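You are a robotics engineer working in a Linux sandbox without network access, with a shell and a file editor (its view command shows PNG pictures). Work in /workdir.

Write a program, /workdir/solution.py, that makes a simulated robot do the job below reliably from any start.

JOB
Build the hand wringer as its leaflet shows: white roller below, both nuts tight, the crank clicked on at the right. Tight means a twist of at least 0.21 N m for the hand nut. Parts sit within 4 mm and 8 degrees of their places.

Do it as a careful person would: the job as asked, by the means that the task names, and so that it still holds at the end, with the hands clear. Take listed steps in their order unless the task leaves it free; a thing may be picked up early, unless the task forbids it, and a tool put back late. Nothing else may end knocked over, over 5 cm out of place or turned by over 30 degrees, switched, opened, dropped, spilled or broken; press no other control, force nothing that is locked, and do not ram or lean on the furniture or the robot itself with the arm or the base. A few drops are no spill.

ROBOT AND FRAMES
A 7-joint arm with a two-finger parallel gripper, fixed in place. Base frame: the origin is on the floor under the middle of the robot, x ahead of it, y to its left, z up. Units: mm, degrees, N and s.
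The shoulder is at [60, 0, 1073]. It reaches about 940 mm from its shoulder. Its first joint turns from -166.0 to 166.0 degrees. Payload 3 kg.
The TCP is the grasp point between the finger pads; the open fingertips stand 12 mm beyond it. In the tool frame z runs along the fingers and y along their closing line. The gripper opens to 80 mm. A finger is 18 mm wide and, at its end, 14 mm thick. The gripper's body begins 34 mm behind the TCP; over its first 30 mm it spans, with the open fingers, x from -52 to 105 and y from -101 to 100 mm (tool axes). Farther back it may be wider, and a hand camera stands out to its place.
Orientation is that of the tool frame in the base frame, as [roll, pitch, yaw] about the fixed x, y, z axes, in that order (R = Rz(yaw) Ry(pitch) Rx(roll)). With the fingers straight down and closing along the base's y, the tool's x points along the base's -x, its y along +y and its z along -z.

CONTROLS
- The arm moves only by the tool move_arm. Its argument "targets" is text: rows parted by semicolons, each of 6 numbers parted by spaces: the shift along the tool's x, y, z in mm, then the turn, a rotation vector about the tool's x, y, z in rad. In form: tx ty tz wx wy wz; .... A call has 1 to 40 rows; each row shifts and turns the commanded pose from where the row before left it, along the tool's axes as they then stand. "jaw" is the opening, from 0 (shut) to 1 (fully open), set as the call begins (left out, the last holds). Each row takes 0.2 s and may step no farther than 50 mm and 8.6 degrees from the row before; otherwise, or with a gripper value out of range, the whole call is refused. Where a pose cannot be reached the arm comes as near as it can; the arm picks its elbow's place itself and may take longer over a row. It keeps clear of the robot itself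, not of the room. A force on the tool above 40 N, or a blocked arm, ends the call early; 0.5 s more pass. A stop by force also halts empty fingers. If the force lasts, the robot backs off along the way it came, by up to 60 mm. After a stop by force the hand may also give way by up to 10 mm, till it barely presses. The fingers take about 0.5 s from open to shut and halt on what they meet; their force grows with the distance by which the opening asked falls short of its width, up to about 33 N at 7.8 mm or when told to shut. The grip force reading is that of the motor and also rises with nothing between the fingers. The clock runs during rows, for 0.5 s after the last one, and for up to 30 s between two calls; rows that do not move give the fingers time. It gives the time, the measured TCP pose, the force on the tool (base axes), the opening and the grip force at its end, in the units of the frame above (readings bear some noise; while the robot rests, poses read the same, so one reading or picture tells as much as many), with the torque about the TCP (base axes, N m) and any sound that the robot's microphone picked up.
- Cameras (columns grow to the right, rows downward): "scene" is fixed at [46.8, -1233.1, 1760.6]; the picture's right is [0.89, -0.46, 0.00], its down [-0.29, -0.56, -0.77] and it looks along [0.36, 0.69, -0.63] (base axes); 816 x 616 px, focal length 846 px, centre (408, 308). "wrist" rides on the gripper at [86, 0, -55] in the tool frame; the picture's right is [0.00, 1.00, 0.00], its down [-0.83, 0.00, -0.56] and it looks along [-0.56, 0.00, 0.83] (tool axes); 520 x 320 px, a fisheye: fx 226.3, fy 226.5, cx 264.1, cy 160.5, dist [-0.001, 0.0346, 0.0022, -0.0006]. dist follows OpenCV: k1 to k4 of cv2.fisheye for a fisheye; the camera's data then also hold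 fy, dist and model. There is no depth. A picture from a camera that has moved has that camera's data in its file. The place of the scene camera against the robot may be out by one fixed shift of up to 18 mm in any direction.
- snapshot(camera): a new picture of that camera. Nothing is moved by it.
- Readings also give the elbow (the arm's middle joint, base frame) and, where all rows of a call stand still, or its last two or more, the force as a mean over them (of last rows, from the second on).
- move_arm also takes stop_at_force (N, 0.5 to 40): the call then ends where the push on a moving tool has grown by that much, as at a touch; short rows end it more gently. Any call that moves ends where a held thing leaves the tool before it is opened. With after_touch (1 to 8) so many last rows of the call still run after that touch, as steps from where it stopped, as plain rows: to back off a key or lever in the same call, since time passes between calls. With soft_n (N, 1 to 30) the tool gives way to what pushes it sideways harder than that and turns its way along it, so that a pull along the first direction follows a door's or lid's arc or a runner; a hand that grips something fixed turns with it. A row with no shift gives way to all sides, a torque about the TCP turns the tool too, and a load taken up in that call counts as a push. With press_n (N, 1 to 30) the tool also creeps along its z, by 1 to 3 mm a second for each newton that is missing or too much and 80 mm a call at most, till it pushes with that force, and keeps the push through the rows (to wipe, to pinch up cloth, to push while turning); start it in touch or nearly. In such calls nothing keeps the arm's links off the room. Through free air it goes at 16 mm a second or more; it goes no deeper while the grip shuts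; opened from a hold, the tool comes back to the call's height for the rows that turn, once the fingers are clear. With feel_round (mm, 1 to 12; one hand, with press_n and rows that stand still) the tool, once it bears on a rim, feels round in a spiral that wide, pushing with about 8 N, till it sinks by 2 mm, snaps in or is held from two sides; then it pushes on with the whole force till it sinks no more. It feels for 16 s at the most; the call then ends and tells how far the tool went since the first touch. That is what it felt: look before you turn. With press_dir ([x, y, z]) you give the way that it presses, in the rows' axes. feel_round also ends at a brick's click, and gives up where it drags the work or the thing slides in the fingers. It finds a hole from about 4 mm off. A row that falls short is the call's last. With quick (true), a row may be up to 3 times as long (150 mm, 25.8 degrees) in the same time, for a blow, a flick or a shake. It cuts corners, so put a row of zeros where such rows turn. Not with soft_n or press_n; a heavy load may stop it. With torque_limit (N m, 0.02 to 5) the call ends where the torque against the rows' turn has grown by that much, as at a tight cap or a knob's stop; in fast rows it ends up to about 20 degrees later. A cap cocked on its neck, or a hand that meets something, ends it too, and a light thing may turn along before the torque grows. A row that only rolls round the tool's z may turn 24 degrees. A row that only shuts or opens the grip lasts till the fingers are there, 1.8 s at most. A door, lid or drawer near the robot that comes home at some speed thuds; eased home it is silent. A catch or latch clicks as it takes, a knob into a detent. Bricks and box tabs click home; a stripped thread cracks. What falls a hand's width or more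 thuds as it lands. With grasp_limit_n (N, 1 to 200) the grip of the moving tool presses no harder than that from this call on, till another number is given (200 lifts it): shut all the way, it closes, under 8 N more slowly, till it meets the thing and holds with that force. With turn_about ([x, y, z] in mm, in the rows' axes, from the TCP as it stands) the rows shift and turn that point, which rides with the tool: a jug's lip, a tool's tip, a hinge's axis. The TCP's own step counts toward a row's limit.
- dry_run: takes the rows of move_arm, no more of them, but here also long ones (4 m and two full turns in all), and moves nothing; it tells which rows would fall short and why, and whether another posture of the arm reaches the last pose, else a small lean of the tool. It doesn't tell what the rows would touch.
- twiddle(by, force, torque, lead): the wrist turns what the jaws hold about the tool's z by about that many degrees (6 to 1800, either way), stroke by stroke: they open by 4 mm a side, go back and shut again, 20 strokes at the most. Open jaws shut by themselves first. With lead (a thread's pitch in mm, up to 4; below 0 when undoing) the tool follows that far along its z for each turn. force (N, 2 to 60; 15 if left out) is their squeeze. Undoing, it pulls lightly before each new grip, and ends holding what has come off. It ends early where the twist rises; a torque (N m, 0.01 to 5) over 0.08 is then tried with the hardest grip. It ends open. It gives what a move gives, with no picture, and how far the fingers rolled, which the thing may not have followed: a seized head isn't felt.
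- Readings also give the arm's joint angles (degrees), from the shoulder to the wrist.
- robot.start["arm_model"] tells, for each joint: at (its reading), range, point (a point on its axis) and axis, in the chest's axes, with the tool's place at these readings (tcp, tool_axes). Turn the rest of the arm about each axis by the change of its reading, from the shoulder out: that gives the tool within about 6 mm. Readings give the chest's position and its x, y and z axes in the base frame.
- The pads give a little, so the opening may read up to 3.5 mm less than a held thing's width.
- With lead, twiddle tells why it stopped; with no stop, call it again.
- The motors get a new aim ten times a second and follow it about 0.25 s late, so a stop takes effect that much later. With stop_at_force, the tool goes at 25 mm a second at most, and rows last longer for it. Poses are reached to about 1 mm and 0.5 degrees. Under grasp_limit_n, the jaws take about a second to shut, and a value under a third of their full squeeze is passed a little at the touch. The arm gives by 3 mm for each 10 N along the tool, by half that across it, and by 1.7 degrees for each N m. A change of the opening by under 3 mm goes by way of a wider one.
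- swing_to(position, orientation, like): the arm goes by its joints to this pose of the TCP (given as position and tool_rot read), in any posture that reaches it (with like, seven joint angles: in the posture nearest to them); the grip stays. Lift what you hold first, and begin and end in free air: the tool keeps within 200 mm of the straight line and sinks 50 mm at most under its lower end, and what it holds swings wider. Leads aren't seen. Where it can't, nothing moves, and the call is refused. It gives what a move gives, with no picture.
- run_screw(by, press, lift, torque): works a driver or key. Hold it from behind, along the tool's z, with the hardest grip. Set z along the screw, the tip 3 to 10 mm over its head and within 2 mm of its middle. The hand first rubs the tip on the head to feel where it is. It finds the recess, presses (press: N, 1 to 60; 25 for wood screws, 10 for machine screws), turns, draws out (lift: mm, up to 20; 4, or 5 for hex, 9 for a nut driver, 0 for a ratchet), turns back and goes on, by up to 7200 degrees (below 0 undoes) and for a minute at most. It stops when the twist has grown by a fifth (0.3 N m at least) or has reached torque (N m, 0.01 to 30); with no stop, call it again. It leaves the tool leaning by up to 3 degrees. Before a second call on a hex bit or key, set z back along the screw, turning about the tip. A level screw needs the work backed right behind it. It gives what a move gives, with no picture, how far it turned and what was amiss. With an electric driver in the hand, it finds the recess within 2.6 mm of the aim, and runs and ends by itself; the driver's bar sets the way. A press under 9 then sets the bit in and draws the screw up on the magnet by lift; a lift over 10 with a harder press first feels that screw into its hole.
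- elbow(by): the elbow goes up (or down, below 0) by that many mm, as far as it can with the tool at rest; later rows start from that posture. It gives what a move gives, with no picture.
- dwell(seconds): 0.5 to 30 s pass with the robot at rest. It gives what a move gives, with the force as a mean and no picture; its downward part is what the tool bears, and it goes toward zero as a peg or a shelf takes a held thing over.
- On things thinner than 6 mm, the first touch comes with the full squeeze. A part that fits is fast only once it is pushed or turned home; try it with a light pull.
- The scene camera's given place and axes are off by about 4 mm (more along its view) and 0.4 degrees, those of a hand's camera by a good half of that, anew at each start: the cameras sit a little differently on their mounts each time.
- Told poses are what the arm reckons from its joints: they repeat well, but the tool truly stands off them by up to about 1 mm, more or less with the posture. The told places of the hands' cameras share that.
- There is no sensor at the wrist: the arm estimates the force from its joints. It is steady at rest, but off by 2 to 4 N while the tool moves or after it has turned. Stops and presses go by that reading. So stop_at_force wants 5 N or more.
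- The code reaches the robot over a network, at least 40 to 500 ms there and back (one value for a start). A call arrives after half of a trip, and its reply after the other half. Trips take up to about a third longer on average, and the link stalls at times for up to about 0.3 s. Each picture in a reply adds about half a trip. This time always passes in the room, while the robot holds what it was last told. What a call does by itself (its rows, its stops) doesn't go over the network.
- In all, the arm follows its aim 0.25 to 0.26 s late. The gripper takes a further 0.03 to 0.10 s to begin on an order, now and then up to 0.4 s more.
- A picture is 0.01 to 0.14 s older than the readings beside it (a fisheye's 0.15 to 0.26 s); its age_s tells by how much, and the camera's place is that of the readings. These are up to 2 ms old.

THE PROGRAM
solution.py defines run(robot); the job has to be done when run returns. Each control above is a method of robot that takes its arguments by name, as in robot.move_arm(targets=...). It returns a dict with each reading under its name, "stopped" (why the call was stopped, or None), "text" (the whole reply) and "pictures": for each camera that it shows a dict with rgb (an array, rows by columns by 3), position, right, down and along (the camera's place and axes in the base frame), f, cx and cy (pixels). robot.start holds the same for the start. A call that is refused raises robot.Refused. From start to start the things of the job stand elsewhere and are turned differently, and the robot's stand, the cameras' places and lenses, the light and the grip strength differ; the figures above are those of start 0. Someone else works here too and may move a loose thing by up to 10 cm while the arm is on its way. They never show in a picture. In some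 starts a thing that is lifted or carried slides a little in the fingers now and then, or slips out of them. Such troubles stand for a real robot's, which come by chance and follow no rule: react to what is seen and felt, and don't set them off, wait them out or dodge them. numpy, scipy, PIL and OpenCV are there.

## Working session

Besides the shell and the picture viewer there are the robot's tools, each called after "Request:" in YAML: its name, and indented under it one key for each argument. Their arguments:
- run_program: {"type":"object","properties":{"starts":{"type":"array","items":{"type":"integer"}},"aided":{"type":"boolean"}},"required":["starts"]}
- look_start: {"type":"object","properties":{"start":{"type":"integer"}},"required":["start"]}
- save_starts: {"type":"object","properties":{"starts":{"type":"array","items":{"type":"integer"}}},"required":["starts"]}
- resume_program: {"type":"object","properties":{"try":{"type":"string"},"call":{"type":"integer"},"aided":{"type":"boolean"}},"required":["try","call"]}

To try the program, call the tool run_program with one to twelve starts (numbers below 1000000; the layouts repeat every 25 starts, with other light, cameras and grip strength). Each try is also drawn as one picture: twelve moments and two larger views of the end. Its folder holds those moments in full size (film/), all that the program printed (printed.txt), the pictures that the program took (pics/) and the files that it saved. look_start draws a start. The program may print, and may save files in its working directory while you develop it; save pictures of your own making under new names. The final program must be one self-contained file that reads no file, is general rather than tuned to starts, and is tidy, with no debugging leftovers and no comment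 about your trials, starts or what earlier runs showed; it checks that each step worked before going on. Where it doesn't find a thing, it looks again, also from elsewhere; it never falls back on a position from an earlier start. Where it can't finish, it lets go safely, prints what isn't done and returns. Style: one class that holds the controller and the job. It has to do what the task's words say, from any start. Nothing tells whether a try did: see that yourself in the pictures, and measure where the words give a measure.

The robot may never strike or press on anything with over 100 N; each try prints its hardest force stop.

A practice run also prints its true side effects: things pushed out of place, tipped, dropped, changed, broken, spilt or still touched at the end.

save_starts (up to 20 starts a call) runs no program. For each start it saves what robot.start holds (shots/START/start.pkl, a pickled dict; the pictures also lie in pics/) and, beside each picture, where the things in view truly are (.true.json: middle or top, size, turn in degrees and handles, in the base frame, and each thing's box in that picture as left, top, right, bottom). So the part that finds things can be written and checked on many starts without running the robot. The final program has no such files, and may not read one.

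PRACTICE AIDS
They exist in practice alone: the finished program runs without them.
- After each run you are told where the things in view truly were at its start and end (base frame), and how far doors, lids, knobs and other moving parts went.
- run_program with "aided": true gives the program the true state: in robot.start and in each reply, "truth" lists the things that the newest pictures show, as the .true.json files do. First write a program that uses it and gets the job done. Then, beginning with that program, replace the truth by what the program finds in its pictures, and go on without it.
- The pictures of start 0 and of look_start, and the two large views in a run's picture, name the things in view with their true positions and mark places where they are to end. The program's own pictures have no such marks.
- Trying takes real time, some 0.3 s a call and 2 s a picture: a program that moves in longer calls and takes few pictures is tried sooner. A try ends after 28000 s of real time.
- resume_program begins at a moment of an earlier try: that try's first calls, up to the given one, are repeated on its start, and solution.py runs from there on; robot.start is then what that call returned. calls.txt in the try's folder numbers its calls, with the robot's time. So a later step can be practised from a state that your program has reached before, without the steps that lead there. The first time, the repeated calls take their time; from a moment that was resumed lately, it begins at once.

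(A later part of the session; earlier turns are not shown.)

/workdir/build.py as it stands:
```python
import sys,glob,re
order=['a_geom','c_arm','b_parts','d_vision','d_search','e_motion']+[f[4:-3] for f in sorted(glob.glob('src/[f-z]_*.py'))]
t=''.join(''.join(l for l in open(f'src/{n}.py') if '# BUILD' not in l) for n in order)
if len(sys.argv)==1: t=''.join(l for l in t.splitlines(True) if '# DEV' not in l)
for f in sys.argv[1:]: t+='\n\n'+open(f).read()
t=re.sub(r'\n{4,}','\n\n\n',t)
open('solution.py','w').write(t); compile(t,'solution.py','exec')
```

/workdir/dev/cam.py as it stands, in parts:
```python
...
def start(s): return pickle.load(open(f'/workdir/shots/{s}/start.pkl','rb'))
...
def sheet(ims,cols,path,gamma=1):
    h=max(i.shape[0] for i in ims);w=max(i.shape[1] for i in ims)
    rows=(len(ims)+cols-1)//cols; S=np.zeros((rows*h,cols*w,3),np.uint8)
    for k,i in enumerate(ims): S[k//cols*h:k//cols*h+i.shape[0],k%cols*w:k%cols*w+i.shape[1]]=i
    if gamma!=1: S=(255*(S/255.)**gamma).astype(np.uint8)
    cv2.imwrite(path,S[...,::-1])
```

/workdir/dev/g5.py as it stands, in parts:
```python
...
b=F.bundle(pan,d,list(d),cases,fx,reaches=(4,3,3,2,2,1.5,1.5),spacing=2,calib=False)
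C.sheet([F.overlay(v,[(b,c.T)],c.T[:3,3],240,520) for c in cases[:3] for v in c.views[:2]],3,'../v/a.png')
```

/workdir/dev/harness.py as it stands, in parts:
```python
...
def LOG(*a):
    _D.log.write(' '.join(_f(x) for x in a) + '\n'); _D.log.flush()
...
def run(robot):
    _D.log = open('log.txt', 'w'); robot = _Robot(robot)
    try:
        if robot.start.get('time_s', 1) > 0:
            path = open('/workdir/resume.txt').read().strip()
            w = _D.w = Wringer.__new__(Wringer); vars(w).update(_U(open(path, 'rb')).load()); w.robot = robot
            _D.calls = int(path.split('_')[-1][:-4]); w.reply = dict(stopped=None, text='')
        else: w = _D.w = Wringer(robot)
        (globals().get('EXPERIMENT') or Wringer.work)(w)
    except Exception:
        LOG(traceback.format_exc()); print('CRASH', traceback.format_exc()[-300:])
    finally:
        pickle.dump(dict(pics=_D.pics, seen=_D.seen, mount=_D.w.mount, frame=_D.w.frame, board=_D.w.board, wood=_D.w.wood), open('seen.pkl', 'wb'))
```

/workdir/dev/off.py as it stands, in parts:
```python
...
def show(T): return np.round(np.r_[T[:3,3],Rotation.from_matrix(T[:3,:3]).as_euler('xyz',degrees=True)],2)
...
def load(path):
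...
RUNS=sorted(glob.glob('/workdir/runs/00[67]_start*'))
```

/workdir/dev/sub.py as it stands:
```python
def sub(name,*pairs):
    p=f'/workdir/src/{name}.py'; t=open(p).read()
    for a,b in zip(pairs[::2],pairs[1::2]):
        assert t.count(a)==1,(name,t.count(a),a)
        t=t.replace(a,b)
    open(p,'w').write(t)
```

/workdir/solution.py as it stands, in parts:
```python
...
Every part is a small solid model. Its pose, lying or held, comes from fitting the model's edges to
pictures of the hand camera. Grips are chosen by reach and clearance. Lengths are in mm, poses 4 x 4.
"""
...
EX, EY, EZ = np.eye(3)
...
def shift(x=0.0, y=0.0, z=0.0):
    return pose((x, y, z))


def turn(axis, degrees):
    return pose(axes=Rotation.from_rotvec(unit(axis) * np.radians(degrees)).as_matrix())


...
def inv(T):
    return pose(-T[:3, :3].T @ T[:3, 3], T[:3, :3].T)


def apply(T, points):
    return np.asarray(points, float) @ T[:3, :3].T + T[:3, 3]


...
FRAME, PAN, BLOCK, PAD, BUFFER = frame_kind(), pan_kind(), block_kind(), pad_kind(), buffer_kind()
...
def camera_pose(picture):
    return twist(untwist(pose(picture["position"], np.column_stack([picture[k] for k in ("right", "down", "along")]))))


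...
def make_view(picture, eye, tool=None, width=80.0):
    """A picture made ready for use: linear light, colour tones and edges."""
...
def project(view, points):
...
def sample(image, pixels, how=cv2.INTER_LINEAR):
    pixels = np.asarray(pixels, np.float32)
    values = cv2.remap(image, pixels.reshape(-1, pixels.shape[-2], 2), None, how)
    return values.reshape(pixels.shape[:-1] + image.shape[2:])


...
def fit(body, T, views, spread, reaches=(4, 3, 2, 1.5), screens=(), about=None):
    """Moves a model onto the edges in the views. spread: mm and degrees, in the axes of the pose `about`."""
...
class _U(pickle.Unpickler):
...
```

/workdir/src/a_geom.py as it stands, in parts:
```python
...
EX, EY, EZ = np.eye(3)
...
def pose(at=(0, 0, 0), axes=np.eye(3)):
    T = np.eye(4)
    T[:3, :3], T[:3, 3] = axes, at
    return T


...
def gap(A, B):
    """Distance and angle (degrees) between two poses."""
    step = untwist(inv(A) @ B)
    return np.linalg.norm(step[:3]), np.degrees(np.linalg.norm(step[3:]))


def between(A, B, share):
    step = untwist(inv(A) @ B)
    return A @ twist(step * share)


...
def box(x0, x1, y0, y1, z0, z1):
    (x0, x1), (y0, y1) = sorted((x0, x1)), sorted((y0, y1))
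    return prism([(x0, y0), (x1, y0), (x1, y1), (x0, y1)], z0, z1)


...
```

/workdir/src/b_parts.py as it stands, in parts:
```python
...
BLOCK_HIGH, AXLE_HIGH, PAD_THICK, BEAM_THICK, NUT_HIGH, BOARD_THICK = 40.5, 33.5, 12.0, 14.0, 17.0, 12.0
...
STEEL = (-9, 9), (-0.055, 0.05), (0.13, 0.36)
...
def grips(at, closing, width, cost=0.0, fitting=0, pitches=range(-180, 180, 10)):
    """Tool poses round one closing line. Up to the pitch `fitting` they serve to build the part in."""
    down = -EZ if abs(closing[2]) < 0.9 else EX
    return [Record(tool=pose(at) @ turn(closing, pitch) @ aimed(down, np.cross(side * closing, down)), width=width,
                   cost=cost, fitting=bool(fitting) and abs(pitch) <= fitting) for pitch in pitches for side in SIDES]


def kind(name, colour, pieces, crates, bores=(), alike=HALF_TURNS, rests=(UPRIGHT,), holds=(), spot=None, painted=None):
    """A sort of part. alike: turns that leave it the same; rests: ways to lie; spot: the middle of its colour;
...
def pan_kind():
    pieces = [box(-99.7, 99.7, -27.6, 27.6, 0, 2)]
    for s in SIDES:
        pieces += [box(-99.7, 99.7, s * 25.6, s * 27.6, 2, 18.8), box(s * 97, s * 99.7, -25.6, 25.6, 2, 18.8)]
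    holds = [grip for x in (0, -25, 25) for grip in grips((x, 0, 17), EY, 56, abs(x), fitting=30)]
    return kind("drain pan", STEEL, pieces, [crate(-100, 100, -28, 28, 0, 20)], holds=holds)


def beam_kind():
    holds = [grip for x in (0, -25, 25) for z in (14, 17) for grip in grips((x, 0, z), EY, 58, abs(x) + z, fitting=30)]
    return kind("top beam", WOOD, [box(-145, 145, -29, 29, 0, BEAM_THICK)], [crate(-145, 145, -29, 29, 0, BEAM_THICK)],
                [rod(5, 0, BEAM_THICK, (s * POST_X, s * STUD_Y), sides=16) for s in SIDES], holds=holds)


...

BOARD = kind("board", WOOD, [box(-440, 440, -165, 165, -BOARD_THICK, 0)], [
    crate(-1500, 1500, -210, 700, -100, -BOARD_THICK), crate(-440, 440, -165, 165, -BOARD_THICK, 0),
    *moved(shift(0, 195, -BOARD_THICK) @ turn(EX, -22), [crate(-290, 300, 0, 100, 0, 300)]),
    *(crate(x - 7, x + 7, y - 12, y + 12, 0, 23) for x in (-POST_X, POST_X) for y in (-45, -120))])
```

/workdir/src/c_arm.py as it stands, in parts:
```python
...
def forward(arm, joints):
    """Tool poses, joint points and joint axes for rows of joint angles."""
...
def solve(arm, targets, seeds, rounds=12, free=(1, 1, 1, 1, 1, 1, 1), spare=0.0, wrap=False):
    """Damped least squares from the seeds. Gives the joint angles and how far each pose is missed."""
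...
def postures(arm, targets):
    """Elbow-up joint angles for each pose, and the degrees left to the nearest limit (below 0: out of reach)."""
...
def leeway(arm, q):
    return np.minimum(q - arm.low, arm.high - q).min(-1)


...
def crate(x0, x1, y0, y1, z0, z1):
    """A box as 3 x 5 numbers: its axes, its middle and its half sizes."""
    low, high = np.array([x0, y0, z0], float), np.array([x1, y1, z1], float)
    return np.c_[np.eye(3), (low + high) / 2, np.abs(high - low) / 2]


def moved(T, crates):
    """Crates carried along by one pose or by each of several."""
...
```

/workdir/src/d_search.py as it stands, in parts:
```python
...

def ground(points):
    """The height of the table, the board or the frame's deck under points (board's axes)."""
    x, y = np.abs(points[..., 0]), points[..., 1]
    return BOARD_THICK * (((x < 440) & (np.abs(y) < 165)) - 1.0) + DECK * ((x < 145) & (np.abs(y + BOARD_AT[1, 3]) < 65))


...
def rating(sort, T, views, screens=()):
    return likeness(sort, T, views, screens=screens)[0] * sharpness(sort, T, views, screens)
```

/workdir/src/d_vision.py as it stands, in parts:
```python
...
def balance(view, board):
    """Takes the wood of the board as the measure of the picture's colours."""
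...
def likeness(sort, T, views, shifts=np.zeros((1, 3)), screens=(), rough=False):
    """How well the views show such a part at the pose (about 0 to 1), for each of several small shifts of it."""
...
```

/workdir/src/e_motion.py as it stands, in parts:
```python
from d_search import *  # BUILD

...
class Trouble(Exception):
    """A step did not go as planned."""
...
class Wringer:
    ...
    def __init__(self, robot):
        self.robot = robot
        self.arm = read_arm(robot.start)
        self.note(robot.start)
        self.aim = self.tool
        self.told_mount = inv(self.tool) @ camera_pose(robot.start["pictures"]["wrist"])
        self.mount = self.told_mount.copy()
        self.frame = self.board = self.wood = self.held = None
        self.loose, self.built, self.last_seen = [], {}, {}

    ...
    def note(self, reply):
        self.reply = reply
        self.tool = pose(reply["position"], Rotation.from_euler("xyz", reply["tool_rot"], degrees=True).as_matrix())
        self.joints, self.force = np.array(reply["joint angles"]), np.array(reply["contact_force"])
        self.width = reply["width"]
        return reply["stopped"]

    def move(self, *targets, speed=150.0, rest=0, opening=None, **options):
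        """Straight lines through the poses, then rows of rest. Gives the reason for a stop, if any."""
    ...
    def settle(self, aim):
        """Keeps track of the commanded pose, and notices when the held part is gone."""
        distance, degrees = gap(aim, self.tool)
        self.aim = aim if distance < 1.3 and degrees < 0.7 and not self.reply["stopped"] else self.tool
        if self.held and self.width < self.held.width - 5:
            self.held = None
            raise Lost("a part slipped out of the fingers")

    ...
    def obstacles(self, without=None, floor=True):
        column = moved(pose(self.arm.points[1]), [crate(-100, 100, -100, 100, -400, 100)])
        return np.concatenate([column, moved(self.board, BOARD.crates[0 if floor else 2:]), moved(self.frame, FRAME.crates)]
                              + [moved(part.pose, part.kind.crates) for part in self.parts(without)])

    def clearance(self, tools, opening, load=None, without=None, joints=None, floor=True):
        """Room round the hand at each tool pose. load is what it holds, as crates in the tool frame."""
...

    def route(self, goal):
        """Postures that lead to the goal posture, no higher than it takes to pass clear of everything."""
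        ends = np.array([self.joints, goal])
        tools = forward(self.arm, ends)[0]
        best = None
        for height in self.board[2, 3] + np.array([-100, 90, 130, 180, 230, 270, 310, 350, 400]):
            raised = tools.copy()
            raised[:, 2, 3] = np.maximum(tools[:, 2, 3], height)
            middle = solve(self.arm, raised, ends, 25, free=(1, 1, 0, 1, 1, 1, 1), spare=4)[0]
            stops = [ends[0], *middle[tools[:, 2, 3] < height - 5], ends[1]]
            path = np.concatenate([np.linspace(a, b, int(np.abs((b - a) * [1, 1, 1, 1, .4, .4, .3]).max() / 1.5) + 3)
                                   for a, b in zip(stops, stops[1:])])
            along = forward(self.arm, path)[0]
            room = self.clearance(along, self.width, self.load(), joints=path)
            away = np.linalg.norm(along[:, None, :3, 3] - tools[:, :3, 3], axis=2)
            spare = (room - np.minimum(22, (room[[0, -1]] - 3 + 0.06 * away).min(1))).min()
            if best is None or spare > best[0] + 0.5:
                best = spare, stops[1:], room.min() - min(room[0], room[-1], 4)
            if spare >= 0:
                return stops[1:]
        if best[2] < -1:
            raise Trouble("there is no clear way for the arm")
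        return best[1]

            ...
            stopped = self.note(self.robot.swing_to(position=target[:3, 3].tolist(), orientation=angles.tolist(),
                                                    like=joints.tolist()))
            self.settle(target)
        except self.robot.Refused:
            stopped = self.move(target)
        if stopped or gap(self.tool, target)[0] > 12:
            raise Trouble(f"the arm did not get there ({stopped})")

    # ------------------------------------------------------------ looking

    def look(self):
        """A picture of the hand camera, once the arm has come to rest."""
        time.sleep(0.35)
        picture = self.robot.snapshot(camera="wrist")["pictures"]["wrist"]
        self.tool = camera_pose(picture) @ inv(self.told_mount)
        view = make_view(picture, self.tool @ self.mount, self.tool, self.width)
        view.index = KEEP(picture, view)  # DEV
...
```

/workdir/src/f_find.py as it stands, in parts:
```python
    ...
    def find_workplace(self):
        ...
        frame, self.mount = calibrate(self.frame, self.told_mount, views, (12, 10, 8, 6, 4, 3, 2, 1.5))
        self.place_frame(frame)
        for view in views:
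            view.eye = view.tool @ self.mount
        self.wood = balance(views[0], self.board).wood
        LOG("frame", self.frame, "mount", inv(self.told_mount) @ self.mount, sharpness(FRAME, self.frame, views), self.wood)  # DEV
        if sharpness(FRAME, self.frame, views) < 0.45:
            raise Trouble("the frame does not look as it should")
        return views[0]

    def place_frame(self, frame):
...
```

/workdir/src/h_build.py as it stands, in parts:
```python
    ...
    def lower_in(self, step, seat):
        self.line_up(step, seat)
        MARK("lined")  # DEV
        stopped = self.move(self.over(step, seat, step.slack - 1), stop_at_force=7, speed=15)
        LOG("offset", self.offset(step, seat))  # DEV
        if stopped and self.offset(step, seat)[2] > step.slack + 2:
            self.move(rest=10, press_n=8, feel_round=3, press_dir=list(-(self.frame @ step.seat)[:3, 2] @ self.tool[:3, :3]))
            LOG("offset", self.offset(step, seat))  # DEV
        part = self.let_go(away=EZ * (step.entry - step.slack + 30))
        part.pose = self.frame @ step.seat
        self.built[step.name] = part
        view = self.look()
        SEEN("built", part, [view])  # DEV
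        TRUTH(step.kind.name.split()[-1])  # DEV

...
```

```bash
cd /workdir && head -c 9000 runs/008_start17/log.txt | grep -v "swing  \[" | cut -c1-250; echo ....; grep -E "offset|slide|truth|feel|stopped|MARK [a-z]* [a-z]" runs/008_start17/log.txt | cut -c1-260 | tail -75
```

```text
rough frame [684.2 351.1 741.0 0.00 0.00 134.0] 0.83 [685.5 359.3 737.8 0.00 -0.00 -44.8]
frame [681.6 355.5 743.3 -0.03 0.01 -45.1] mount [-0.25 -1.23 -7.12 0.27 0.03 0.23] 0.79 [5.00 0.01 -0.27]
collect blue roller 1 [0.46]
 #0 found blue roller [-0.25 -205.1 21.3 -0.00 -0.04 0.10] score 0.46 pics [7, 0]
collect white roller 1 [0.40 0.09 0.11 0.09 0.12 0.10]
 #1 found white roller [-0.11 -129.6 19.1 0.00 -0.04 -0.02] score 0.40 pics [7, 0]
collect drain pan 1 [0.39 0.10 0.12 0.09]
 #2 found drain pan [-373.8 -52.1 -0.95 0.02 0.01 85.9] score 0.39 pics [10, 9]
collect buffer 2 [0.45 0.54 0.10]
 #3 found buffer [-242.0 -225.5 -0.29 0.00 0.00 0.20] score 0.54 pics [8, 9]
 #4 found buffer [-224.9 -267.4 -12.3 0.00 0.00 0.09] score 0.45 pics [8, 9]
collect crank 1 [0.38 0.11 0.17 0.10 0.08 0.10 0.07 0.08]
 #5 found crank [269.8 -139.3 0.19 0.02 0.01 -102.4] score 0.38 pics [6, 5]
collect bearing block 4 [0.31 0.24 0.33 0.32 0.05 0.03 0.06 0.06 0.03 0.11 0.02 0.07 0.03 0.04 0.05]
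 #6 found bearing block [-213.1 -152.6 -0.57 -0.01 -0.00 110.7] score 0.33 pics [8, 9]
 #7 found bearing block [-305.8 -222.5 -0.28 -0.02 -0.01 131.0] score 0.32 pics [8, 9]
 #8 found bearing block [-459.5 -212.7 -12.1 0.00 -0.00 26.1] score 0.31 pics [9, 8]
 #9 found bearing block [-308.8 117.7 -12.1 0.01 0.00 45.5] score 0.24 pics [10, 9]
collect pressure pad 2 [0.38 0.35 0.09 0.08 0.06 0.07 0.07 0.06 0.08 0.06 0.08 0.07 0.06 0.07 0.06]
 #10 found pressure pad [-186.9 -218.5 -0.57 0.00 0.00 18.8] score 0.38 pics [8, 7]
 #11 found pressure pad [-382.7 -189.6 0.12 -0.00 -0.01 54.3] score 0.35 pics [9, 8]
collect hand nut 2 [0.41 0.41 0.12 0.10 0.06 0.09 0.05 0.05 0.07 0.07 0.08 0.05 0.06 0.05]
 #12 found hand nut [205.8 -37.1 -0.27 0.00 0.00 9.66] score 0.41 pics [5, 6]
 #13 found hand nut [295.5 -21.0 -0.25 -0.00 0.00 -0.94] score 0.41 pics [5, 6]
collect top beam 1 [0.57 0.42 0.11 0.29 0.15]
 #14 found top beam [392.7 -58.3 -0.32 0.06 0.00 86.4] score 0.57 pics [6, 5]
== MARK drain pan call 24 cpu 53
   c27 t77 move_ jaw=0.93 [-378.5 -34.9 133.9] F [2.05 0.36 -2.30] w 73.90 {'mean force': [1.09, -1.23, -2.45]} 
 #15 kept drain pan [-373.8 -52.8 -0.59 -0.03 0.03 85.8] score 0.39 pics [11, 12]
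plan 5.03 grip [0.00 0.00 17.0 180.0 0.00 0.00] roll 0 open 74 direct True change 0.79 0.07
   c30 t85 move_ stop_at_force=10 [-374.4 -52.3 16.7] F [0.49 2.05 1.00] w 73.90  
   c31 t87 move_ jaw=0.00 [-374.3 -52.5 16.7] F [0.99 1.98 -0.50] w 55.70 {'mean force': [1.88, 0.74, 0.29]} 
   c32 t88 move_  [-373.5 -52.7 61.7] F [0.07 0.92 0.10] w 55.70  
 #16 held drain pan [-373.1 -53.0 44.0 0.10 -0.95 85.7] score 0.37 pics [13]
   slide [-0.44 0.05 0.52 -0.04 0.94 -0.04]
 #17 held drain pan [-0.93 -0.05 29.5 0.07 0.87 179.8] score 0.38 pics [14]
   slide [1.05 -0.02 -0.28 0.02 -0.85 0.07]
 #18 frame frame [0.06 0.67 -0.53 0.00 -0.00 0.03] score 0.79 pics [14]
   c38 t100 move_  [0.27 -0.02 38.8] F [-0.43 1.55 3.90] w 55.70  
== MARK lined call 38 cpu 54
   c39 t101 move_ stop_at_force=7 [0.56 0.41 31.6] F [1.06 0.07 3.70] w 55.70  
offset [0.23 0.45 2.08]
   c40 t103 move_ jaw=0.82 [0.56 0.56 29.6] F [0.57 0.71 0.10] w 65.50 {'mean force': [1.11, -0.39, 0.9]} 
   c41 t104 move_  [-0.37 -0.24 63.2] F [0.35 -0.07 -1.30] w 65.50  
 #19 built drain pan [-0.00 0.00 12.0 0.00 0.00 0.00] score 0.30 pics [15]
  truth drain pan [-0.86 0.70 23.2] 0 [756.0, 776.0]
== MARK left lower block call 42 cpu 54
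   c43 t106 move_ jaw=1.00 [-0.16 -0.17 63.2] F [0.35 0.07 -1.40] w 79.60 {'mean force': [0.45, -0.15, -1.44]} 
   c48 t112 move_ jaw=0.54 [-185.5 -136.7 95.5] F [2.05 -0.35 -1.70] w 42.60 {'mean force': [0.97, -1.92, -1.84]} 
 #20 kept bearing block [-212.9 -153.5 -0.39 -0.03 0.01 110.7] score 0.51 pics [16, 17]
plan 0.02 grip [0.00 0.00 28.0 180.0 0.00 -90.0] roll 0 open 43 direct True change 0.51 0.03
   c51 t121 move_ stop_at_force=10 [-213.2 -153.1 27.6] F [0.92 0.21 -0.30] w 42.60  
   c52 t122 move_ jaw=0.00 [-213.3 -153.5 27.0] F [0.71 -0.57 0.20] w 24.50 {'mean force': [0.03, -1.01, 0.19]} 
   c53 t124 move_  [-212.9 -153.9 72.7] F [0.14 -0.57 -0.30] w 24.50  
 #21 held bearing block [-212.7 -154.2 45.8 0.01 -0.08 110.5] score 0.43 pics [18]
   slide [-0.44 0.19 0.18 -0.06 0.07 0.17]
 #22 held bearing block [-124.8 -0.20 170.5 -0.32 0.02 -0.01] score 0.42 pics [19]
   slide [-0.24 -0.10 0.13 -0.01 0.24 -0.01]
 #23 frame frame [0.09 -0.43 -0.02 0.00 -0.00 -0.00] score 0.83 pics [19]
   c59 t132 move_  [-124.8 -0.20 190.0] F [-0.07 0.21 2.20] w 24.50  
== MARK lined call 59 cpu 56
   c60 t135 move_ stop_at_force=7 [-124.8 -0.18 160.7] F [-0.43 1.27 -0.80] w 24.50  
offset [0.02 0.18 88.9]
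   c61 t136 move_ jaw=0.43 [-124.8 -0.18 160.7] F [0.07 -0.07 -0.10] w 34.60 {'mean force': [0.15, 0.24, -0.35]} 
   c62 t137 move_  [-125.2 -0.71 215.1] F [-0.14 0.99 -1.00] w 34.60  
 #24 built bearing block [-125.0 0.00 44.0 0.00 0.00 0.00] score 0.30 pics [20]
  truth bearing block [-126.1 0.29 64.3] 0 [787.0, 827.0]
== MARK right lower block call 63 cpu 56
   c64 t140 move_ jaw=1.00 [-125.2 -0.71 214.7] F [-0.57 0.71 -1.70] w 79.60 {'mean force': [0.45, 0.98, -1.71]} 
   c68 t148 move_ jaw=0.55 [-300.3 86.6 83.9] F [0.14 0.00 -1.40] w 43.70 {'mean force': [-0.01, -0.24, -1.19]} 
 #25 kept bearing block [-309.2 118.0 -12.3 -0.00 0.03 45.2] score 0.47 pics [21, 22]
plan 37.99 grip [-9.00 0.00 24.0 180.0 20.0 180.0] roll 0 open 44 direct False change 0.94 0.31
   c74 t163 move_ stop_at_force=10 [-315.2 111.9 12.5] F [-0.21 -0.78 0.80] w 43.70  
   c75 t164 move_ jaw=0.00 [-315.5 111.5 12.2] F [0.07 -0.07 -0.40] w 35.30 {'mean force': [0.04, -0.4, -0.01]} 
   c76 t166 move_  [-317.4 109.2 56.4] F [1.13 0.14 -0.60] w 35.30  
 #26 held bearing block [-311.8 115.0 32.5 0.18 0.03 45.1] score 0.37 pics [23]
   slide [0.17 0.03 -0.19 0.04 0.01 -0.03]
 #27 held bearing block [-257.0 -84.1 41.6 0.10 -0.05 179.7] score 0.37 pics [24]
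   slide [-0.05 0.03 0.11 0.03 -0.14 -0.02]
   c81 t175 move_  [-249.3 -83.7 33.6] F [1.42 -0.70 -2.00] w 35.30  
   c82 t177 move_ stop_at_force=7 [-249.3 -83.4 24.9] F [0.50 -0.49 -0.20] w 35.30  
   c83 t178 move_ jaw=0.64 [-249.2 -83.4 24.7] F [0.57 0.14 -0.20] w 51.50 {'mean force': [0.47, -0.12, -0.2]} 
   c84 t180 move_  [-234.7 -83.6 67.1] F [0.07 -1.06 -0.80] w 51.50  
   c85 t181 move_ jaw=1.00 [-234.7 -83.6 67.2] F [0.07 -1.06 -1.40] w 80.00 {'mean force': [-0.74, -0.78, -1.29]} 
   c88 t186 move_ jaw=0.54 [-290.7 -83.4 95.5] F [0.00 -0.71 -1.40] w 42.90 {'mean force': [-0.57, -0.56, -0.96]} 
 #28 kept bearing block [-257.6 -83.9 -0.42 0.05 0.00 -179.7] score 0.47 pics [25, 26]
plan 0.06
....
   slide [-0.24 -0.10 0.13 -0.01 0.24 -0.01]
== MARK lined call 59 cpu 56
offset [0.02 0.18 88.9]
  truth bearing block [-126.1 0.29 64.3] 0 [787.0, 827.0]
== MARK right lower block call 63 cpu 56
   slide [0.17 0.03 -0.19 0.04 0.01 -0.03]
   slide [-0.05 0.03 0.11 0.03 -0.14 -0.02]
   slide [0.25 0.03 0.11 -0.02 -0.07 0.01]
   slide [-0.15 -0.03 0.14 -0.03 0.22 0.01]
== MARK lined call 99 cpu 60
offset [0.33 0.53 88.5]
  truth bearing block [124.4 0.40 64.1] 0 [787.0, 827.0]
  truth bearing block [-125.9 0.54 64.1] 0 [787.0, 827.0]
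== MARK white roller call 103 cpu 60
   slide [-0.01 0.04 -0.02 -0.00 -0.08 0.17]
   slide [0.00 -0.00 0.04 0.00 0.01 0.00]
== MARK lined call 120 cpu 61
offset [-0.11 0.69 0.66]
  truth drive roller [13.4 0.57 77.3] 90 [797.0, 844.0]
== MARK left upper block call 124 cpu 61
   slide [-0.73 0.00 0.45 0.03 -1.73 0.00]
   slide [0.07 -0.05 0.29 -0.04 1.46 -0.04]
== MARK lined call 142 cpu 62
offset [-0.15 0.27 48.2]
  truth bearing block [-125.9 0.08 105.3] 0 [827.0, 868.0]
  truth bearing block [124.4 0.30 64.3] 0 [787.0, 827.0]
  truth bearing block [-125.9 0.10 64.3] 0 [787.0, 827.0]
== MARK right upper block call 146 cpu 62
   slide [-0.72 -0.07 0.51 0.01 0.13 -0.09]
   slide [-0.14 0.02 0.08 -0.02 0.17 -0.01]
== MARK lined call 164 cpu 65
offset [-0.34 0.34 48.4]
  truth bearing block [-125.8 0.51 105.2] 0 [827.0, 868.0]
  truth bearing block [124.5 0.37 105.2] 0 [827.0, 868.0]
  truth bearing block [124.5 0.39 64.2] 0 [787.0, 827.0]
  truth bearing block [-125.8 0.53 64.2] 0 [787.0, 827.0]
== MARK blue roller call 168 cpu 65
   slide [-0.01 -0.05 0.07 0.00 0.01 -0.11]
   slide [0.00 0.02 0.10 -0.00 0.05 -0.01]
== MARK lined call 184 cpu 66
offset [-0.09 0.19 0.56]
  truth drive roller [13.5 1.15 77.2] 90 [797.0, 844.0]
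  truth top roller [-1.40 0.43 118.2] 90 [837.0, 884.0]
== MARK left pressure pad call 188 cpu 66
   slide [-0.29 -0.04 0.09 0.01 -0.79 -0.03]
   slide [-0.16 -0.00 0.06 0.01 -0.00 -0.01]
== MARK lined call 206 cpu 67
offset [-0.77 0.12 18.1]
  truth pressure pad [-126.2 0.43 138.1] 0 [868.0, 894.0]
== MARK right pressure pad call 210 cpu 68
   slide [0.07 0.00 0.35 0.00 0.89 0.00]
   slide [0.79 -0.01 0.60 -0.00 0.61 -0.00]
== MARK lined call 229 cpu 69
   c230 t406 move_ stop_at_force=7 [125.2 0.44 170.2] F [0.35 -2.34 1.80] w 23.90 {'stopped': "stopped in row 5: the force on the tool changed by as much as was asked; the commanded pose now lies on the row's line, as far along as the tool got", 'stopped in ro
offset [0.22 -0.43 30.4]
   c231 t409 move_ press_n=8 feel_round=3 press_dir=[np.float64(0.02321059377274143), np.float64(-0.0016109936603339676), np.float64(0.9997292998793577)] [124.9 -1.11 149.7] F [-0.28 0.42 1.30] w 23.90 {'stopped': 'stopped in row 10: it sank and bears again, o
offset [-0.09 -1.96 9.94]
  truth pressure pad [-125.8 0.47 138.1] 0 [868.0, 894.0]
  truth pressure pad [124.5 0.03 138.1] 0 [868.0, 894.0]
== MARK left buffer call 234 cpu 69
   slide [-0.19 0.01 0.17 -0.00 -0.77 -0.00]
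   slide [1.64 0.00 0.49 -0.00 -0.50 -0.00]
== MARK lined call 253 cpu 71
offset [0.13 -0.24 4.86]
  truth buffer [-125.9 1.52 147.1] 0 [880.0, 900.0]
== MARK right buffer call 257 cpu 71
   slide [-0.32 -0.00 0.16 -0.00 0.06 -0.00]
   slide [-0.40 -0.00 0.22 0.00 0.18 0.00]
== MARK lined call 274 cpu 72
offset [0.03 0.21 4.23]
  truth buffer [-125.8 1.81 147.1] 0 [880.0, 900.0]
  truth buffer [124.5 0.30 147.2] 0 [880.0, 900.0]
== MARK top beam call 278 cpu 72
   slide [-0.46 0.01 0.20 -0.01 -0.06 0.01]
    raise Trouble(f"the arm did not get there ({stopped})")
```

```bash
cd /workdir && grep -v "^  File\|^    " runs/008_start2/log.txt | tail -19 | cut -c1-250; grep -v "^  File\|^    " runs/008_start17/log.txt | tail -12 | cut -c1-250; grep "found" runs/008_start1/log.txt | cut -c1-110
```

```text
collect top beam 1 [0.65 0.64 0.15 0.19 0.06 0.15]
 #14 found top beam [446.9 -95.2 -2.46 -0.04 -0.08 92.1] score 0.65 pics [6, 5]
== MARK drain pan call 25 cpu 63
   c26 t82 swing  [-367.0 51.3 135.2] F [-0.92 -2.62 1.40] w 80.00  
   c28 t84 move_ jaw=0.93 [-367.1 51.3 135.2] F [-0.21 -3.04 1.40] w 73.90 {'mean force': [-2.32, -1.85, 1.21]} 
   c29 t88 swing  [-365.9 38.0 61.6] F [-0.35 -1.91 2.80] w 73.90  
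 #15 kept drain pan [-365.7 37.1 -0.59 0.08 -0.04 176.8] score 0.39 pics [11, 12]
plan 5.03 grip [0.00 0.00 17.0 180.0 0.00 180.0] roll 0 open 74 direct True change 0.45 0.16
   c31 t91 move_ stop_at_force=10 [-365.8 37.0 16.5] F [-0.50 -0.35 1.30] w 73.90  
   c32 t93 move_ jaw=0.00 [-365.7 36.9 16.4] F [0.00 0.99 1.70] w 55.70 {'mean force': [0.26, 0.17, 1.58]} 
   c33 t95 move_  [-365.5 37.0 61.0] F [-0.07 0.50 -1.00] w 55.70  
 #16 held drain pan [-365.6 36.8 44.3 0.14 0.45 176.6] score 0.32 pics [13]
   slide [0.03 0.03 0.52 -0.01 0.72 -0.04]
   c35 t97 swing  [-365.6 35.6 229.6] F [0.14 0.71 0.10] w 55.70  
   c36 t102 swing  [-0.27 -0.06 229.8] F [-2.47 1.63 -5.20] w 55.70  
   c37 t103 swing  [4.33 6.23 81.3] F [-1.13 1.84 -5.60] w 55.70 {'stopped': 'the force on the tool passed its limit at 46 N (the readings are from after the stop); the commanded pose is now the measured one', 'stops so far': '1, the hardest at 46 N'
Traceback (most recent call last):
<run_path>.Trouble: the arm did not get there (the force on the tool passed its limit at 46 N (the readings are from after the stop); the commanded pose is now the measured one)

plan 79.26 grip [-25.0 0.00 17.0 180.0 -30.0 0.00] roll 0 open 76 direct True change 0.49 0.02
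   c287 t501 move_ stop_at_force=10 [390.4 -84.2 16.6] F [0.42 -0.85 0.70] w 75.60  
   c288 t502 move_ jaw=0.00 [390.5 -84.4 16.9] F [1.34 0.21 -0.40] w 57.80 {'mean force': [-0.02, -0.69, 0.26]} 
   c289 t504 move_  [390.7 -89.6 60.2] F [0.14 -1.13 -1.10] w 57.80  
 #75 held top beam [392.4 -65.7 43.2 0.24 0.09 86.3] score 0.61 pics [72]
   slide [-0.46 0.01 0.20 -0.01 -0.06 0.01]
   c291 t506 swing  [389.5 -88.9 350.9] F [-0.42 -0.42 -1.40] w 57.80  
   c292 swing_to REFUSED it found no way there; nothing moved
   c293 t508 move_  [304.3 -70.6 350.3] F [-0.00 -1.13 -1.60] w 57.80 {'out of reach, approached as far as the arm can': 'row 4 (row 4: joint 7 at its end (1 is at the shoulder); short by 26.0 mm and 6.0 degrees)'} 
Traceback (most recent call last):
<run_path>.Trouble: the arm did not get there (None)

 #0 found blue roller [-0.79 -205.0 22.3 -0.00 0.03 0.04] score 0.47 pics [7, 0]
 #1 found white roller [0.14 -130.4 20.2 0.00 0.06 -0.05] score 0.44 pics [7, 0]
 #2 found drain pan [-266.1 86.8 -1.00 1.48 6.07 97.8] score 0.36 pics [10, 9]
 #3 found buffer [-274.9 -178.8 0.08 -0.00 0.00 0.11] score 0.54 pics [8, 9]
 #4 found buffer [-458.5 -181.6 -11.8 0.00 -0.00 0.37] score 0.34 pics [9, 8]
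 #5 found crank [255.2 -138.8 -0.25 0.01 0.00 -57.5] score 0.40 pics [5, 6]
 #6 found bearing block [-409.6 -11.6 -0.89 0.01 -0.00 7.35] score 0.38 pics [10, 9]
 #7 found bearing block [-370.6 -235.3 0.31 0.01 0.01 40.5] score 0.35 pics [8, 9]
 #8 found bearing block [-390.5 -155.7 0.33 -0.01 -0.00 165.2] score 0.35 pics [9, 8]
 #9 found bearing block [-464.3 -230.5 -12.0 0.01 -0.00 133.9] score 0.30 pics [9, 8]
 #10 found pressure pad [-246.9 -258.9 -3.93 21.7 -4.44 11.0] score 0.35 pics [8, 9]
 #11 found pressure pad [-473.7 -125.6 -12.4 0.01 -0.01 129.8] score 0.32 pics [9, 10]
 #12 found hand nut [282.5 -35.2 -0.31 -0.01 0.00 46.2] score 0.39 pics [5, 6]
 #13 found hand nut [217.0 59.4 0.02 0.00 0.00 13.1] score 0.33 pics [5, 6]
 #14 found top beam [401.5 -9.83 -1.42 -0.00 -0.01 71.9] score 0.51 pics [5, 6]
```

```bash
cd /workdir/dev && cat > g6.py <<'EOF'
from off import *
ims=[]
for p in RUNS:
    r=load(p); T=r.F@shift(0,120,-12)@turn(EX,-26)
    v=r.V[0]; u,w=np.meshgrid(np.arange(-380,380,2.),np.arange(340,-60,-2.))
    P=apply(T,np.dstack([u,0*u,w])); 
    s=r.start['pictures']['scene']; sv=make_view(s,camera_pose(s)); F=fit(FRAME.body,r.F,[sv],(10,10,10,.1,.1,1),(10,8,5,3,2)); sv.eye=r.F@inv(F)@sv.eye
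    for vv in (v,sv):
        im=sample(vv.rgb,project(vv,P)).copy(); im[::50,::2]=(255,0,0); im[::2,40::50]=(255,0,0); cv2.putText(im,str(r.n),(5,20),0,.6,(255,255,0),2); ims.append(im)
C.sheet(ims,4,'../v/a.png')
EOF
python g6.py; cd ..; python - <<'EOF'
import solution as S, numpy as np
st=S._U(open('runs/008_start17/state_278.pkl','rb')).load()
print(st['arm'].low,st['arm'].high)
EOF
```

```text
[-164.  -99. -164.   30. -164.  -33. -209.] [164.  99. 164. 174. 164. 179. 119.]
```

View /workdir/v/a.png

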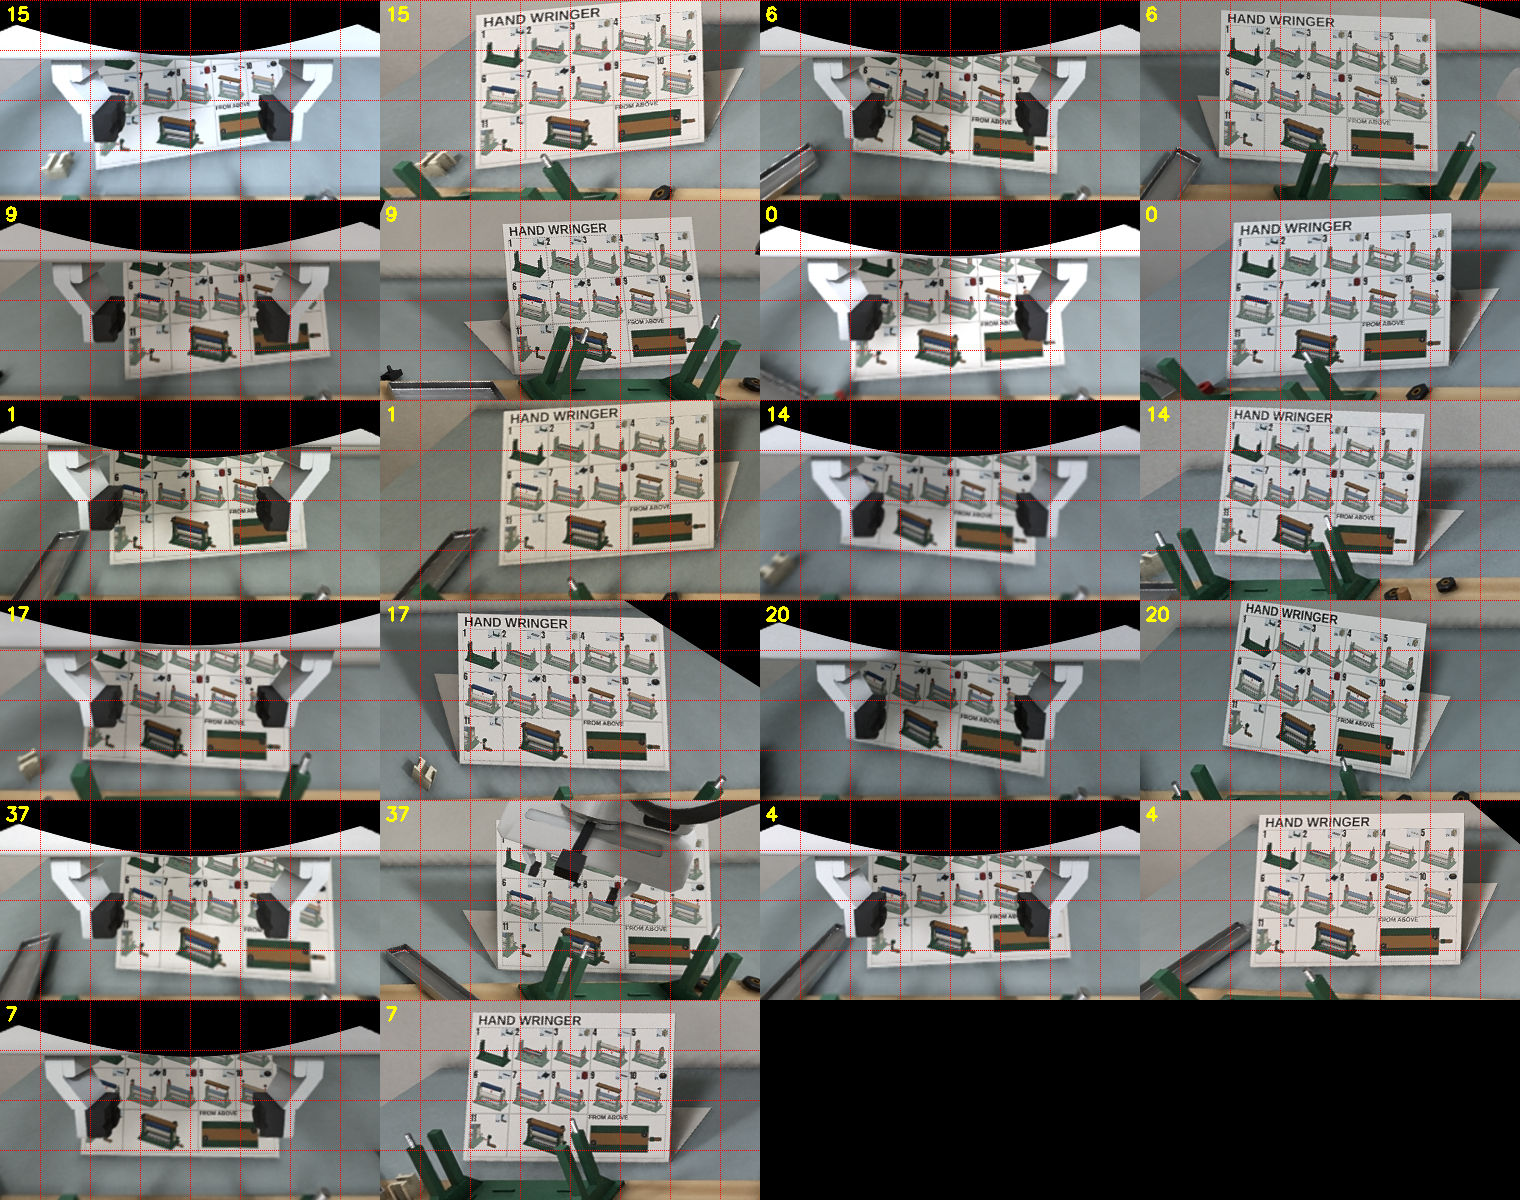

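```bash
cd /workdir/dev && cat > g7.py <<'EOF'
from off import *
CARD=kind('leaflet',STEEL,[box(-210,210,0,0.5,0,297)],[crate(-214,214,-3,100,0,301)])
for p in RUNS:
    r=load(p); V=[r.V[i] for i in (0,1,2,3,4)]; t0=time.time()
    shifts=np.mgrid[-15:16:3,-15:16:3,0:1].reshape(3,-1).T@r.F[:3,:3].T; G=[]
    for x,y,yaw in itertools.product(range(-90,121,30),range(100,191,30),range(-12,13,2)):
        T=r.F@shift(x,y,-12)@turn(EZ,yaw)@turn(EX,-25); s=likeness(CARD,T,V,shifts,rough=True); G.append((s.max(),pose(shifts[s.argmax()])@T))
    s,T=max(G,key=lambda g:g[0])
    T=fit(CARD.body,T,r.V,(10,10,3,5,.1,3),(8,6,4,3,2,1.5),about=pose(T[:3,3],r.F[:3,:3]))
    print(r.n,round(s,2),show(inv(r.F)@T),round(rating(CARD,T,V),2),round(time.time()-t0,1))
EOF
python g7.py
```

```text
15 0.77 [ 19.29 148.29  -6.8  -29.2    0.46   8.39] 0.64 2.2
6 0.71 [ -1.39 132.73  -7.15 -29.54  -0.17  -5.41] 0.8 2.2
9 0.6 [ 84.27 122.95  -7.71 -30.03   0.3    5.26] 0.8 2.3
0 0.73 [ 22.86 114.66  -6.76 -30.08   0.08   3.61] 0.81 2.4
1 0.77 [ 45.86 142.44  -6.71 -30.18   0.12   4.23] 0.84 2.9
14 0.73 [-37.8  147.51  -7.55 -29.57  -0.24  -5.87] 0.76 2.6
17 0.79 [-15.43 128.3   -7.   -29.87  -0.17  -3.48] 0.8 3.4
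20 0.72 [-26.43 142.75  -7.6  -29.62  -0.47  -9.55] 0.66 2.4
37 0.7 [ 59.42 110.07  -7.25 -29.77  -0.14  -3.35] 0.83 2.8
4 0.73 [ 42.76 131.57  -6.92 -30.1    0.14   2.55] 0.83 2.8
7 0.76 [-23.34 143.36  -7.42 -29.75  -0.03  -0.62] 0.85 2.7
```

```bash
cd /workdir/dev && python - <<'EOF'
from sub import sub
t=open('../src/e_motion.py').read()
a=t.index('    def route('); b=t.index('    # ------------------------------------------------------------ looking')
t=t[:a]+'''    def way_out(self, tool, joints):
        """The nearest pose, straight up or straight back from this one, with room to swing; and its posture."""
        best = (-np.inf, tool, joints)
        for way in (EZ, -tool[:3, 2]):
            tools = np.array([pose(length * way) @ tool for length in range(0, 280, 10)])
            path, miss = solve(self.arm, tools, joints, 25)
            room = self.clearance(tools, self.width, self.load(), joints=path)
            room[(miss > 1) | (leeway(self.arm, path) < 1)] = -1
            k = np.argmax(np.minimum(room, 18))
            if k == 0 and room[0] >= 18:
                return tool, joints
            worth = min(room[1:k + 1].min(initial=room[k]), 4) + 0.1 * min(room[k], 18) - 0.01 * k
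            if worth > best[0]:
                best = worth, tools[k], path[k]
        return best[1:]

    def route(self, goal):
        """Postures that lead to the goal posture, no higher than it takes to pass clear of everything."""
        ends = np.array([self.joints, goal])
        tools = forward(self.arm, ends)[0]
        best = None
        for height in self.board[2, 3] + np.array([-100, 90, 130, 180, 230, 270, 310, 350, 400]):
            raised = tools.copy()
            raised[:, 2, 3] = np.maximum(tools[:, 2, 3], height)
            middle = solve(self.arm, raised, ends, 25, spare=4)[0]
            stops = [ends[0], *middle[tools[:, 2, 3] < height - 5], ends[1]]
            path = np.concatenate([np.linspace(a, b, int(np.abs((b - a) * [1, 1, 1, 1, .4, .4, .3]).max() / 1.5) + 3)
                                   for a, b in zip(stops, stops[1:])])
            along = forward(self.arm, path)[0]
            room = self.clearance(along, self.width, self.load(), joints=path)
            away = np.linalg.norm(along[:, None, :3, 3] - tools[:, :3, 3], axis=2)
            spare = (room - np.minimum(25, (room[[0, -1]] - 3 + 0.06 * away).min(1))).min()
            if best is None or spare > best[0] + 0.5:
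                best = spare, stops[1:], room.min() - min(room[0], room[-1], 10)
            if spare >= 0:
                return stops[1:]
        if best[2] < -1:
            raise Trouble("there is no clear way for the arm")
        return best[1]

    def travel(self, target, goal=None):
        """Goes to a pose: straight out of and into tight places, and by the joints through the free air between."""
        if goal is None:
            (goal,), (room,) = postures(self.arm, target)
            if room < 0:
                raise Trouble("a pose is out of reach")
        out = self.way_out(self.aim, self.joints)[0]
        if gap(out, self.aim)[0] > 1 and self.move(out, speed=120):
            raise Trouble(f"the arm met something ({self.reply['stopped']})")
        gate, goal = self.way_out(target, goal)
        stops = self.route(goal)
        for stop in stops:
            start = self.joints
            legs = int(np.abs((stop - start) * [1, 1, 1, 1, .5, .5, .2]).max() / 50) + 1
            for k in range(1, legs + 1):
                joints = start + (stop - start) * k / legs
                self.swing(gate if stop is stops[-1] and k == legs else forward(self.arm, joints)[0][0], joints)
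        if gap(gate, target)[0] > 1 and self.move(target, speed=100):
            raise Trouble(f"the arm met something ({self.reply['stopped']})")

    def swing(self, target, joints):
        angles = Rotation.from_matrix(target[:3, :3]).as_euler("xyz", degrees=True)
        before = self.joints  # DEV
        try:
            stopped = self.note(self.robot.swing_to(position=target[:3, 3].tolist(), orientation=angles.tolist(),
                                                    like=joints.tolist()))
            self.settle(target)
        except self.robot.Refused:
            stopped = self.move(target)
        if np.abs(self.joints - joints).max() > 8: LOG("   POSTURE from", before, "wanted", joints, "got", self.joints)  # DEV
        if stopped or gap(self.tool, target)[0] > 12:
            raise Trouble(f"the arm did not get there ({stopped})")

'''+t[b:]
open('../src/e_motion.py','w').write(t)
sub('e_motion','''moved(self.frame, FRAME.crates)]
''','''moved(self.frame, FRAME.crates),
                               moved(self.frame, [BEHIND]) if self.card is None else moved(self.card, CARD.crates)]
''','self.frame = self.board = self.wood','self.frame = self.board = self.card = self.wood')
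sub('b_parts','''    *moved(shift(0, 195, -BOARD_THICK) @ turn(EX, -22), [crate(-290, 300, 0, 100, 0, 300)]),
''','',
'BOARD = kind(','''CARD = kind("leaflet", STEEL, [box(-210, 210, 0, 0.5, 0, 297)], [crate(-213, 213, -3, 130, -8, 300)])
BEHIND = moved(shift(0, 100, -BOARD_THICK) @ turn(EX, -26), [crate(-300, 320, 0, 150, 0, 300)])[0]
BOARD = kind(''',
'''    holds = [grip for x in (0, -25, 25) for grip in grips((x, 0, 17), EY, 56, abs(x), fitting=30)]''',
'''    holds = [grip for x in range(-80, 81, 20) for grip in grips((x, 0, 17), EY, 56, abs(x), fitting=30 * (abs(x) < 50))]''',
'''    holds = [grip for x in (0, -25, 25) for z in (14, 17) for grip in grips((x, 0, z), EY, 58, abs(x) + z, fitting=30)]''',
'''    holds = [grip for x in range(-60, 61, 20) for z in (14, 16) for grip in grips((x, 0, z), EY, 58, abs(x) + z, fitting=20 * (abs(x) < 30))]''')
sub('d_search','def ground(','''def find_card(frame, views):
    """The pose of the leaflet that stands behind the frame, or None."""
    shifts = np.mgrid[-15:16:3, -15:16:3, 0:1].reshape(3, -1).T @ frame[:3, :3].T
    guesses = []
    for x, y, yaw in itertools.product(range(-120, 151, 30), range(100, 191, 30), range(-14, 15, 2)):
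        T = frame @ shift(x, y, -7) @ turn(EZ, yaw) @ turn(EX, -30)
        scores = likeness(CARD, T, views, shifts, rough=True)
        guesses.append((scores.max(), pose(shifts[scores.argmax()]) @ T))
    T = fit(CARD.body, max(guesses, key=lambda guess: guess[0])[1], views, (10, 10, 3, 2, 2, 3), (8, 6, 4, 3, 2, 1.5))
    return T if rating(CARD, T, views) > 0.4 else None


def ground(''')
sub('f_find','''        return views[0]
''','''        self.card = find_card(self.frame, [balance(view, self.board) for view in views])
        LOG("card", None if self.card is None else inv(self.frame) @ self.card)  # DEV
        return views[0]
''')
EOF
cd .. && sed -i 's/vars(w).update(_U/w.card = None; vars(w).update(_U/' dev/harness.py && sed -i "s/press_dir=list(-(self.frame @ step.seat)\[:3, 2\] @ self.tool\[:3, :3\])/press_dir=(-(self.frame @ step.seat)[:3, 2] @ self.tool[:3, :3]).round(3).tolist()/" src/h_build.py && python build.py dev/harness.py && echo /workdir/runs/008_start17/state_278.pkl > resume.txt
cat > lg <<'EOF'
#!/bin/bash
# lg run [grep pattern]
sed -e "s/{'mean force': \[[^]]*\]}//; s/; the commanded pose now lies on the row's line, as far along as the tool got//; s/the force on the tool changed by as much as was asked/touch/; s/, 'stopped in row.*//" /workdir/runs/$1*/log.txt | grep -v '^  File\|^     \|^    [a-z~^]' | grep -E "${2:-.}" | cut -c1-${3:-220}
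EOF
chmod +x lg
```

```text
(no output)
```

Request:
resume_program:
  try: "008_start17"
  call: 278
  aided: true

```text
start 17: the program ran to its end; ended at 484 s after 0 calls; force stops 0; side effects: none; picture: runs/009_start17/film.png
truly, at the start (base frame, mm): drain pan middle [380.0, 584.0, 752.0], turned -139.0 degrees; bearing block middle [308.0, 415.0, 762.0], turned 86.0 degrees; bearing block middle [206.0, 531.0, 750.0], turned 161.0 degrees; bearing block middle [547.0, 658.0, 750.0], turned -180.0 degrees; bearing block middle [423.0, 399.0, 762.0], turned -114.0 degrees; pressure pad middle [395.0, 334.0, 755.0], turned 154.0 degrees; buffer middle [351.0, 368.0, 752.0], turned 32.0 degrees; pressure pad middle [276.0, 493.0, 755.0], turned 9.0 degrees; buffer middle [333.0, 326.0, 740.0], turned 99.0 degrees; drive roller middle [599.0, 255.0, 765.0], turned 45.0 degrees; top roller middle [537.0, 211.0, 765.0], turned 45.0 degrees; top beam middle [918.0, 37.0, 749.0], turned -139.0 degrees; hand nut middle [801.0, 185.0, 750.0], turned 110.0 degrees; hand nut middle [876.0, 132.0, 750.0], turned 42.0 degrees; crank middle [751.0, 52.0, 771.0], turned -148.0 degrees
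truly, at the end (base frame, mm): drain pan middle [682.0, 357.0, 766.0], turned -45.0 degrees; bearing block middle [593.0, 445.0, 848.0], turned -45.0 degrees; bearing block middle [770.0, 268.0, 848.0], turned 135.0 degrees; bearing block middle [770.0, 268.0, 807.0], turned 135.0 degrees; bearing block middle [593.0, 445.0, 807.0], turned 135.0 degrees; pressure pad middle [594.0, 445.0, 881.0], turned -45.0 degrees; buffer middle [594.0, 446.0, 890.0], turned -135.0 degrees; pressure pad middle [770.0, 268.0, 881.0], turned -45.0 degrees; buffer middle [770.0, 268.0, 890.0], turned -65.0 degrees; drive roller middle [692.0, 347.0, 820.0], turned 45.0 degrees; top roller middle [681.0, 357.0, 861.0], turned 45.0 degrees; top beam middle [918.0, 37.0, 749.0], turned -139.0 degrees; hand nut middle [801.0, 185.0, 750.0], turned 110.0 degrees; hand nut middle [876.0, 132.0, 750.0], turned 42.0 degrees; crank middle [751.0, 52.0, 771.0], turned -148.0 degrees; wringer frame middle [682.0, 356.0, 835.0], turned -45.0 degrees
CRASH  part.kind.middle), self.plan(part, step)
                                                       ~~~~~~~~~^^^^^^^^^^^^
  File "solution.py", line 1210, in plan
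    raise Trouble(f"the {part.kind.name} cannot be gripped where it lies")
<run_path>.Trouble: the top beam cannot be gripped where it lies
```

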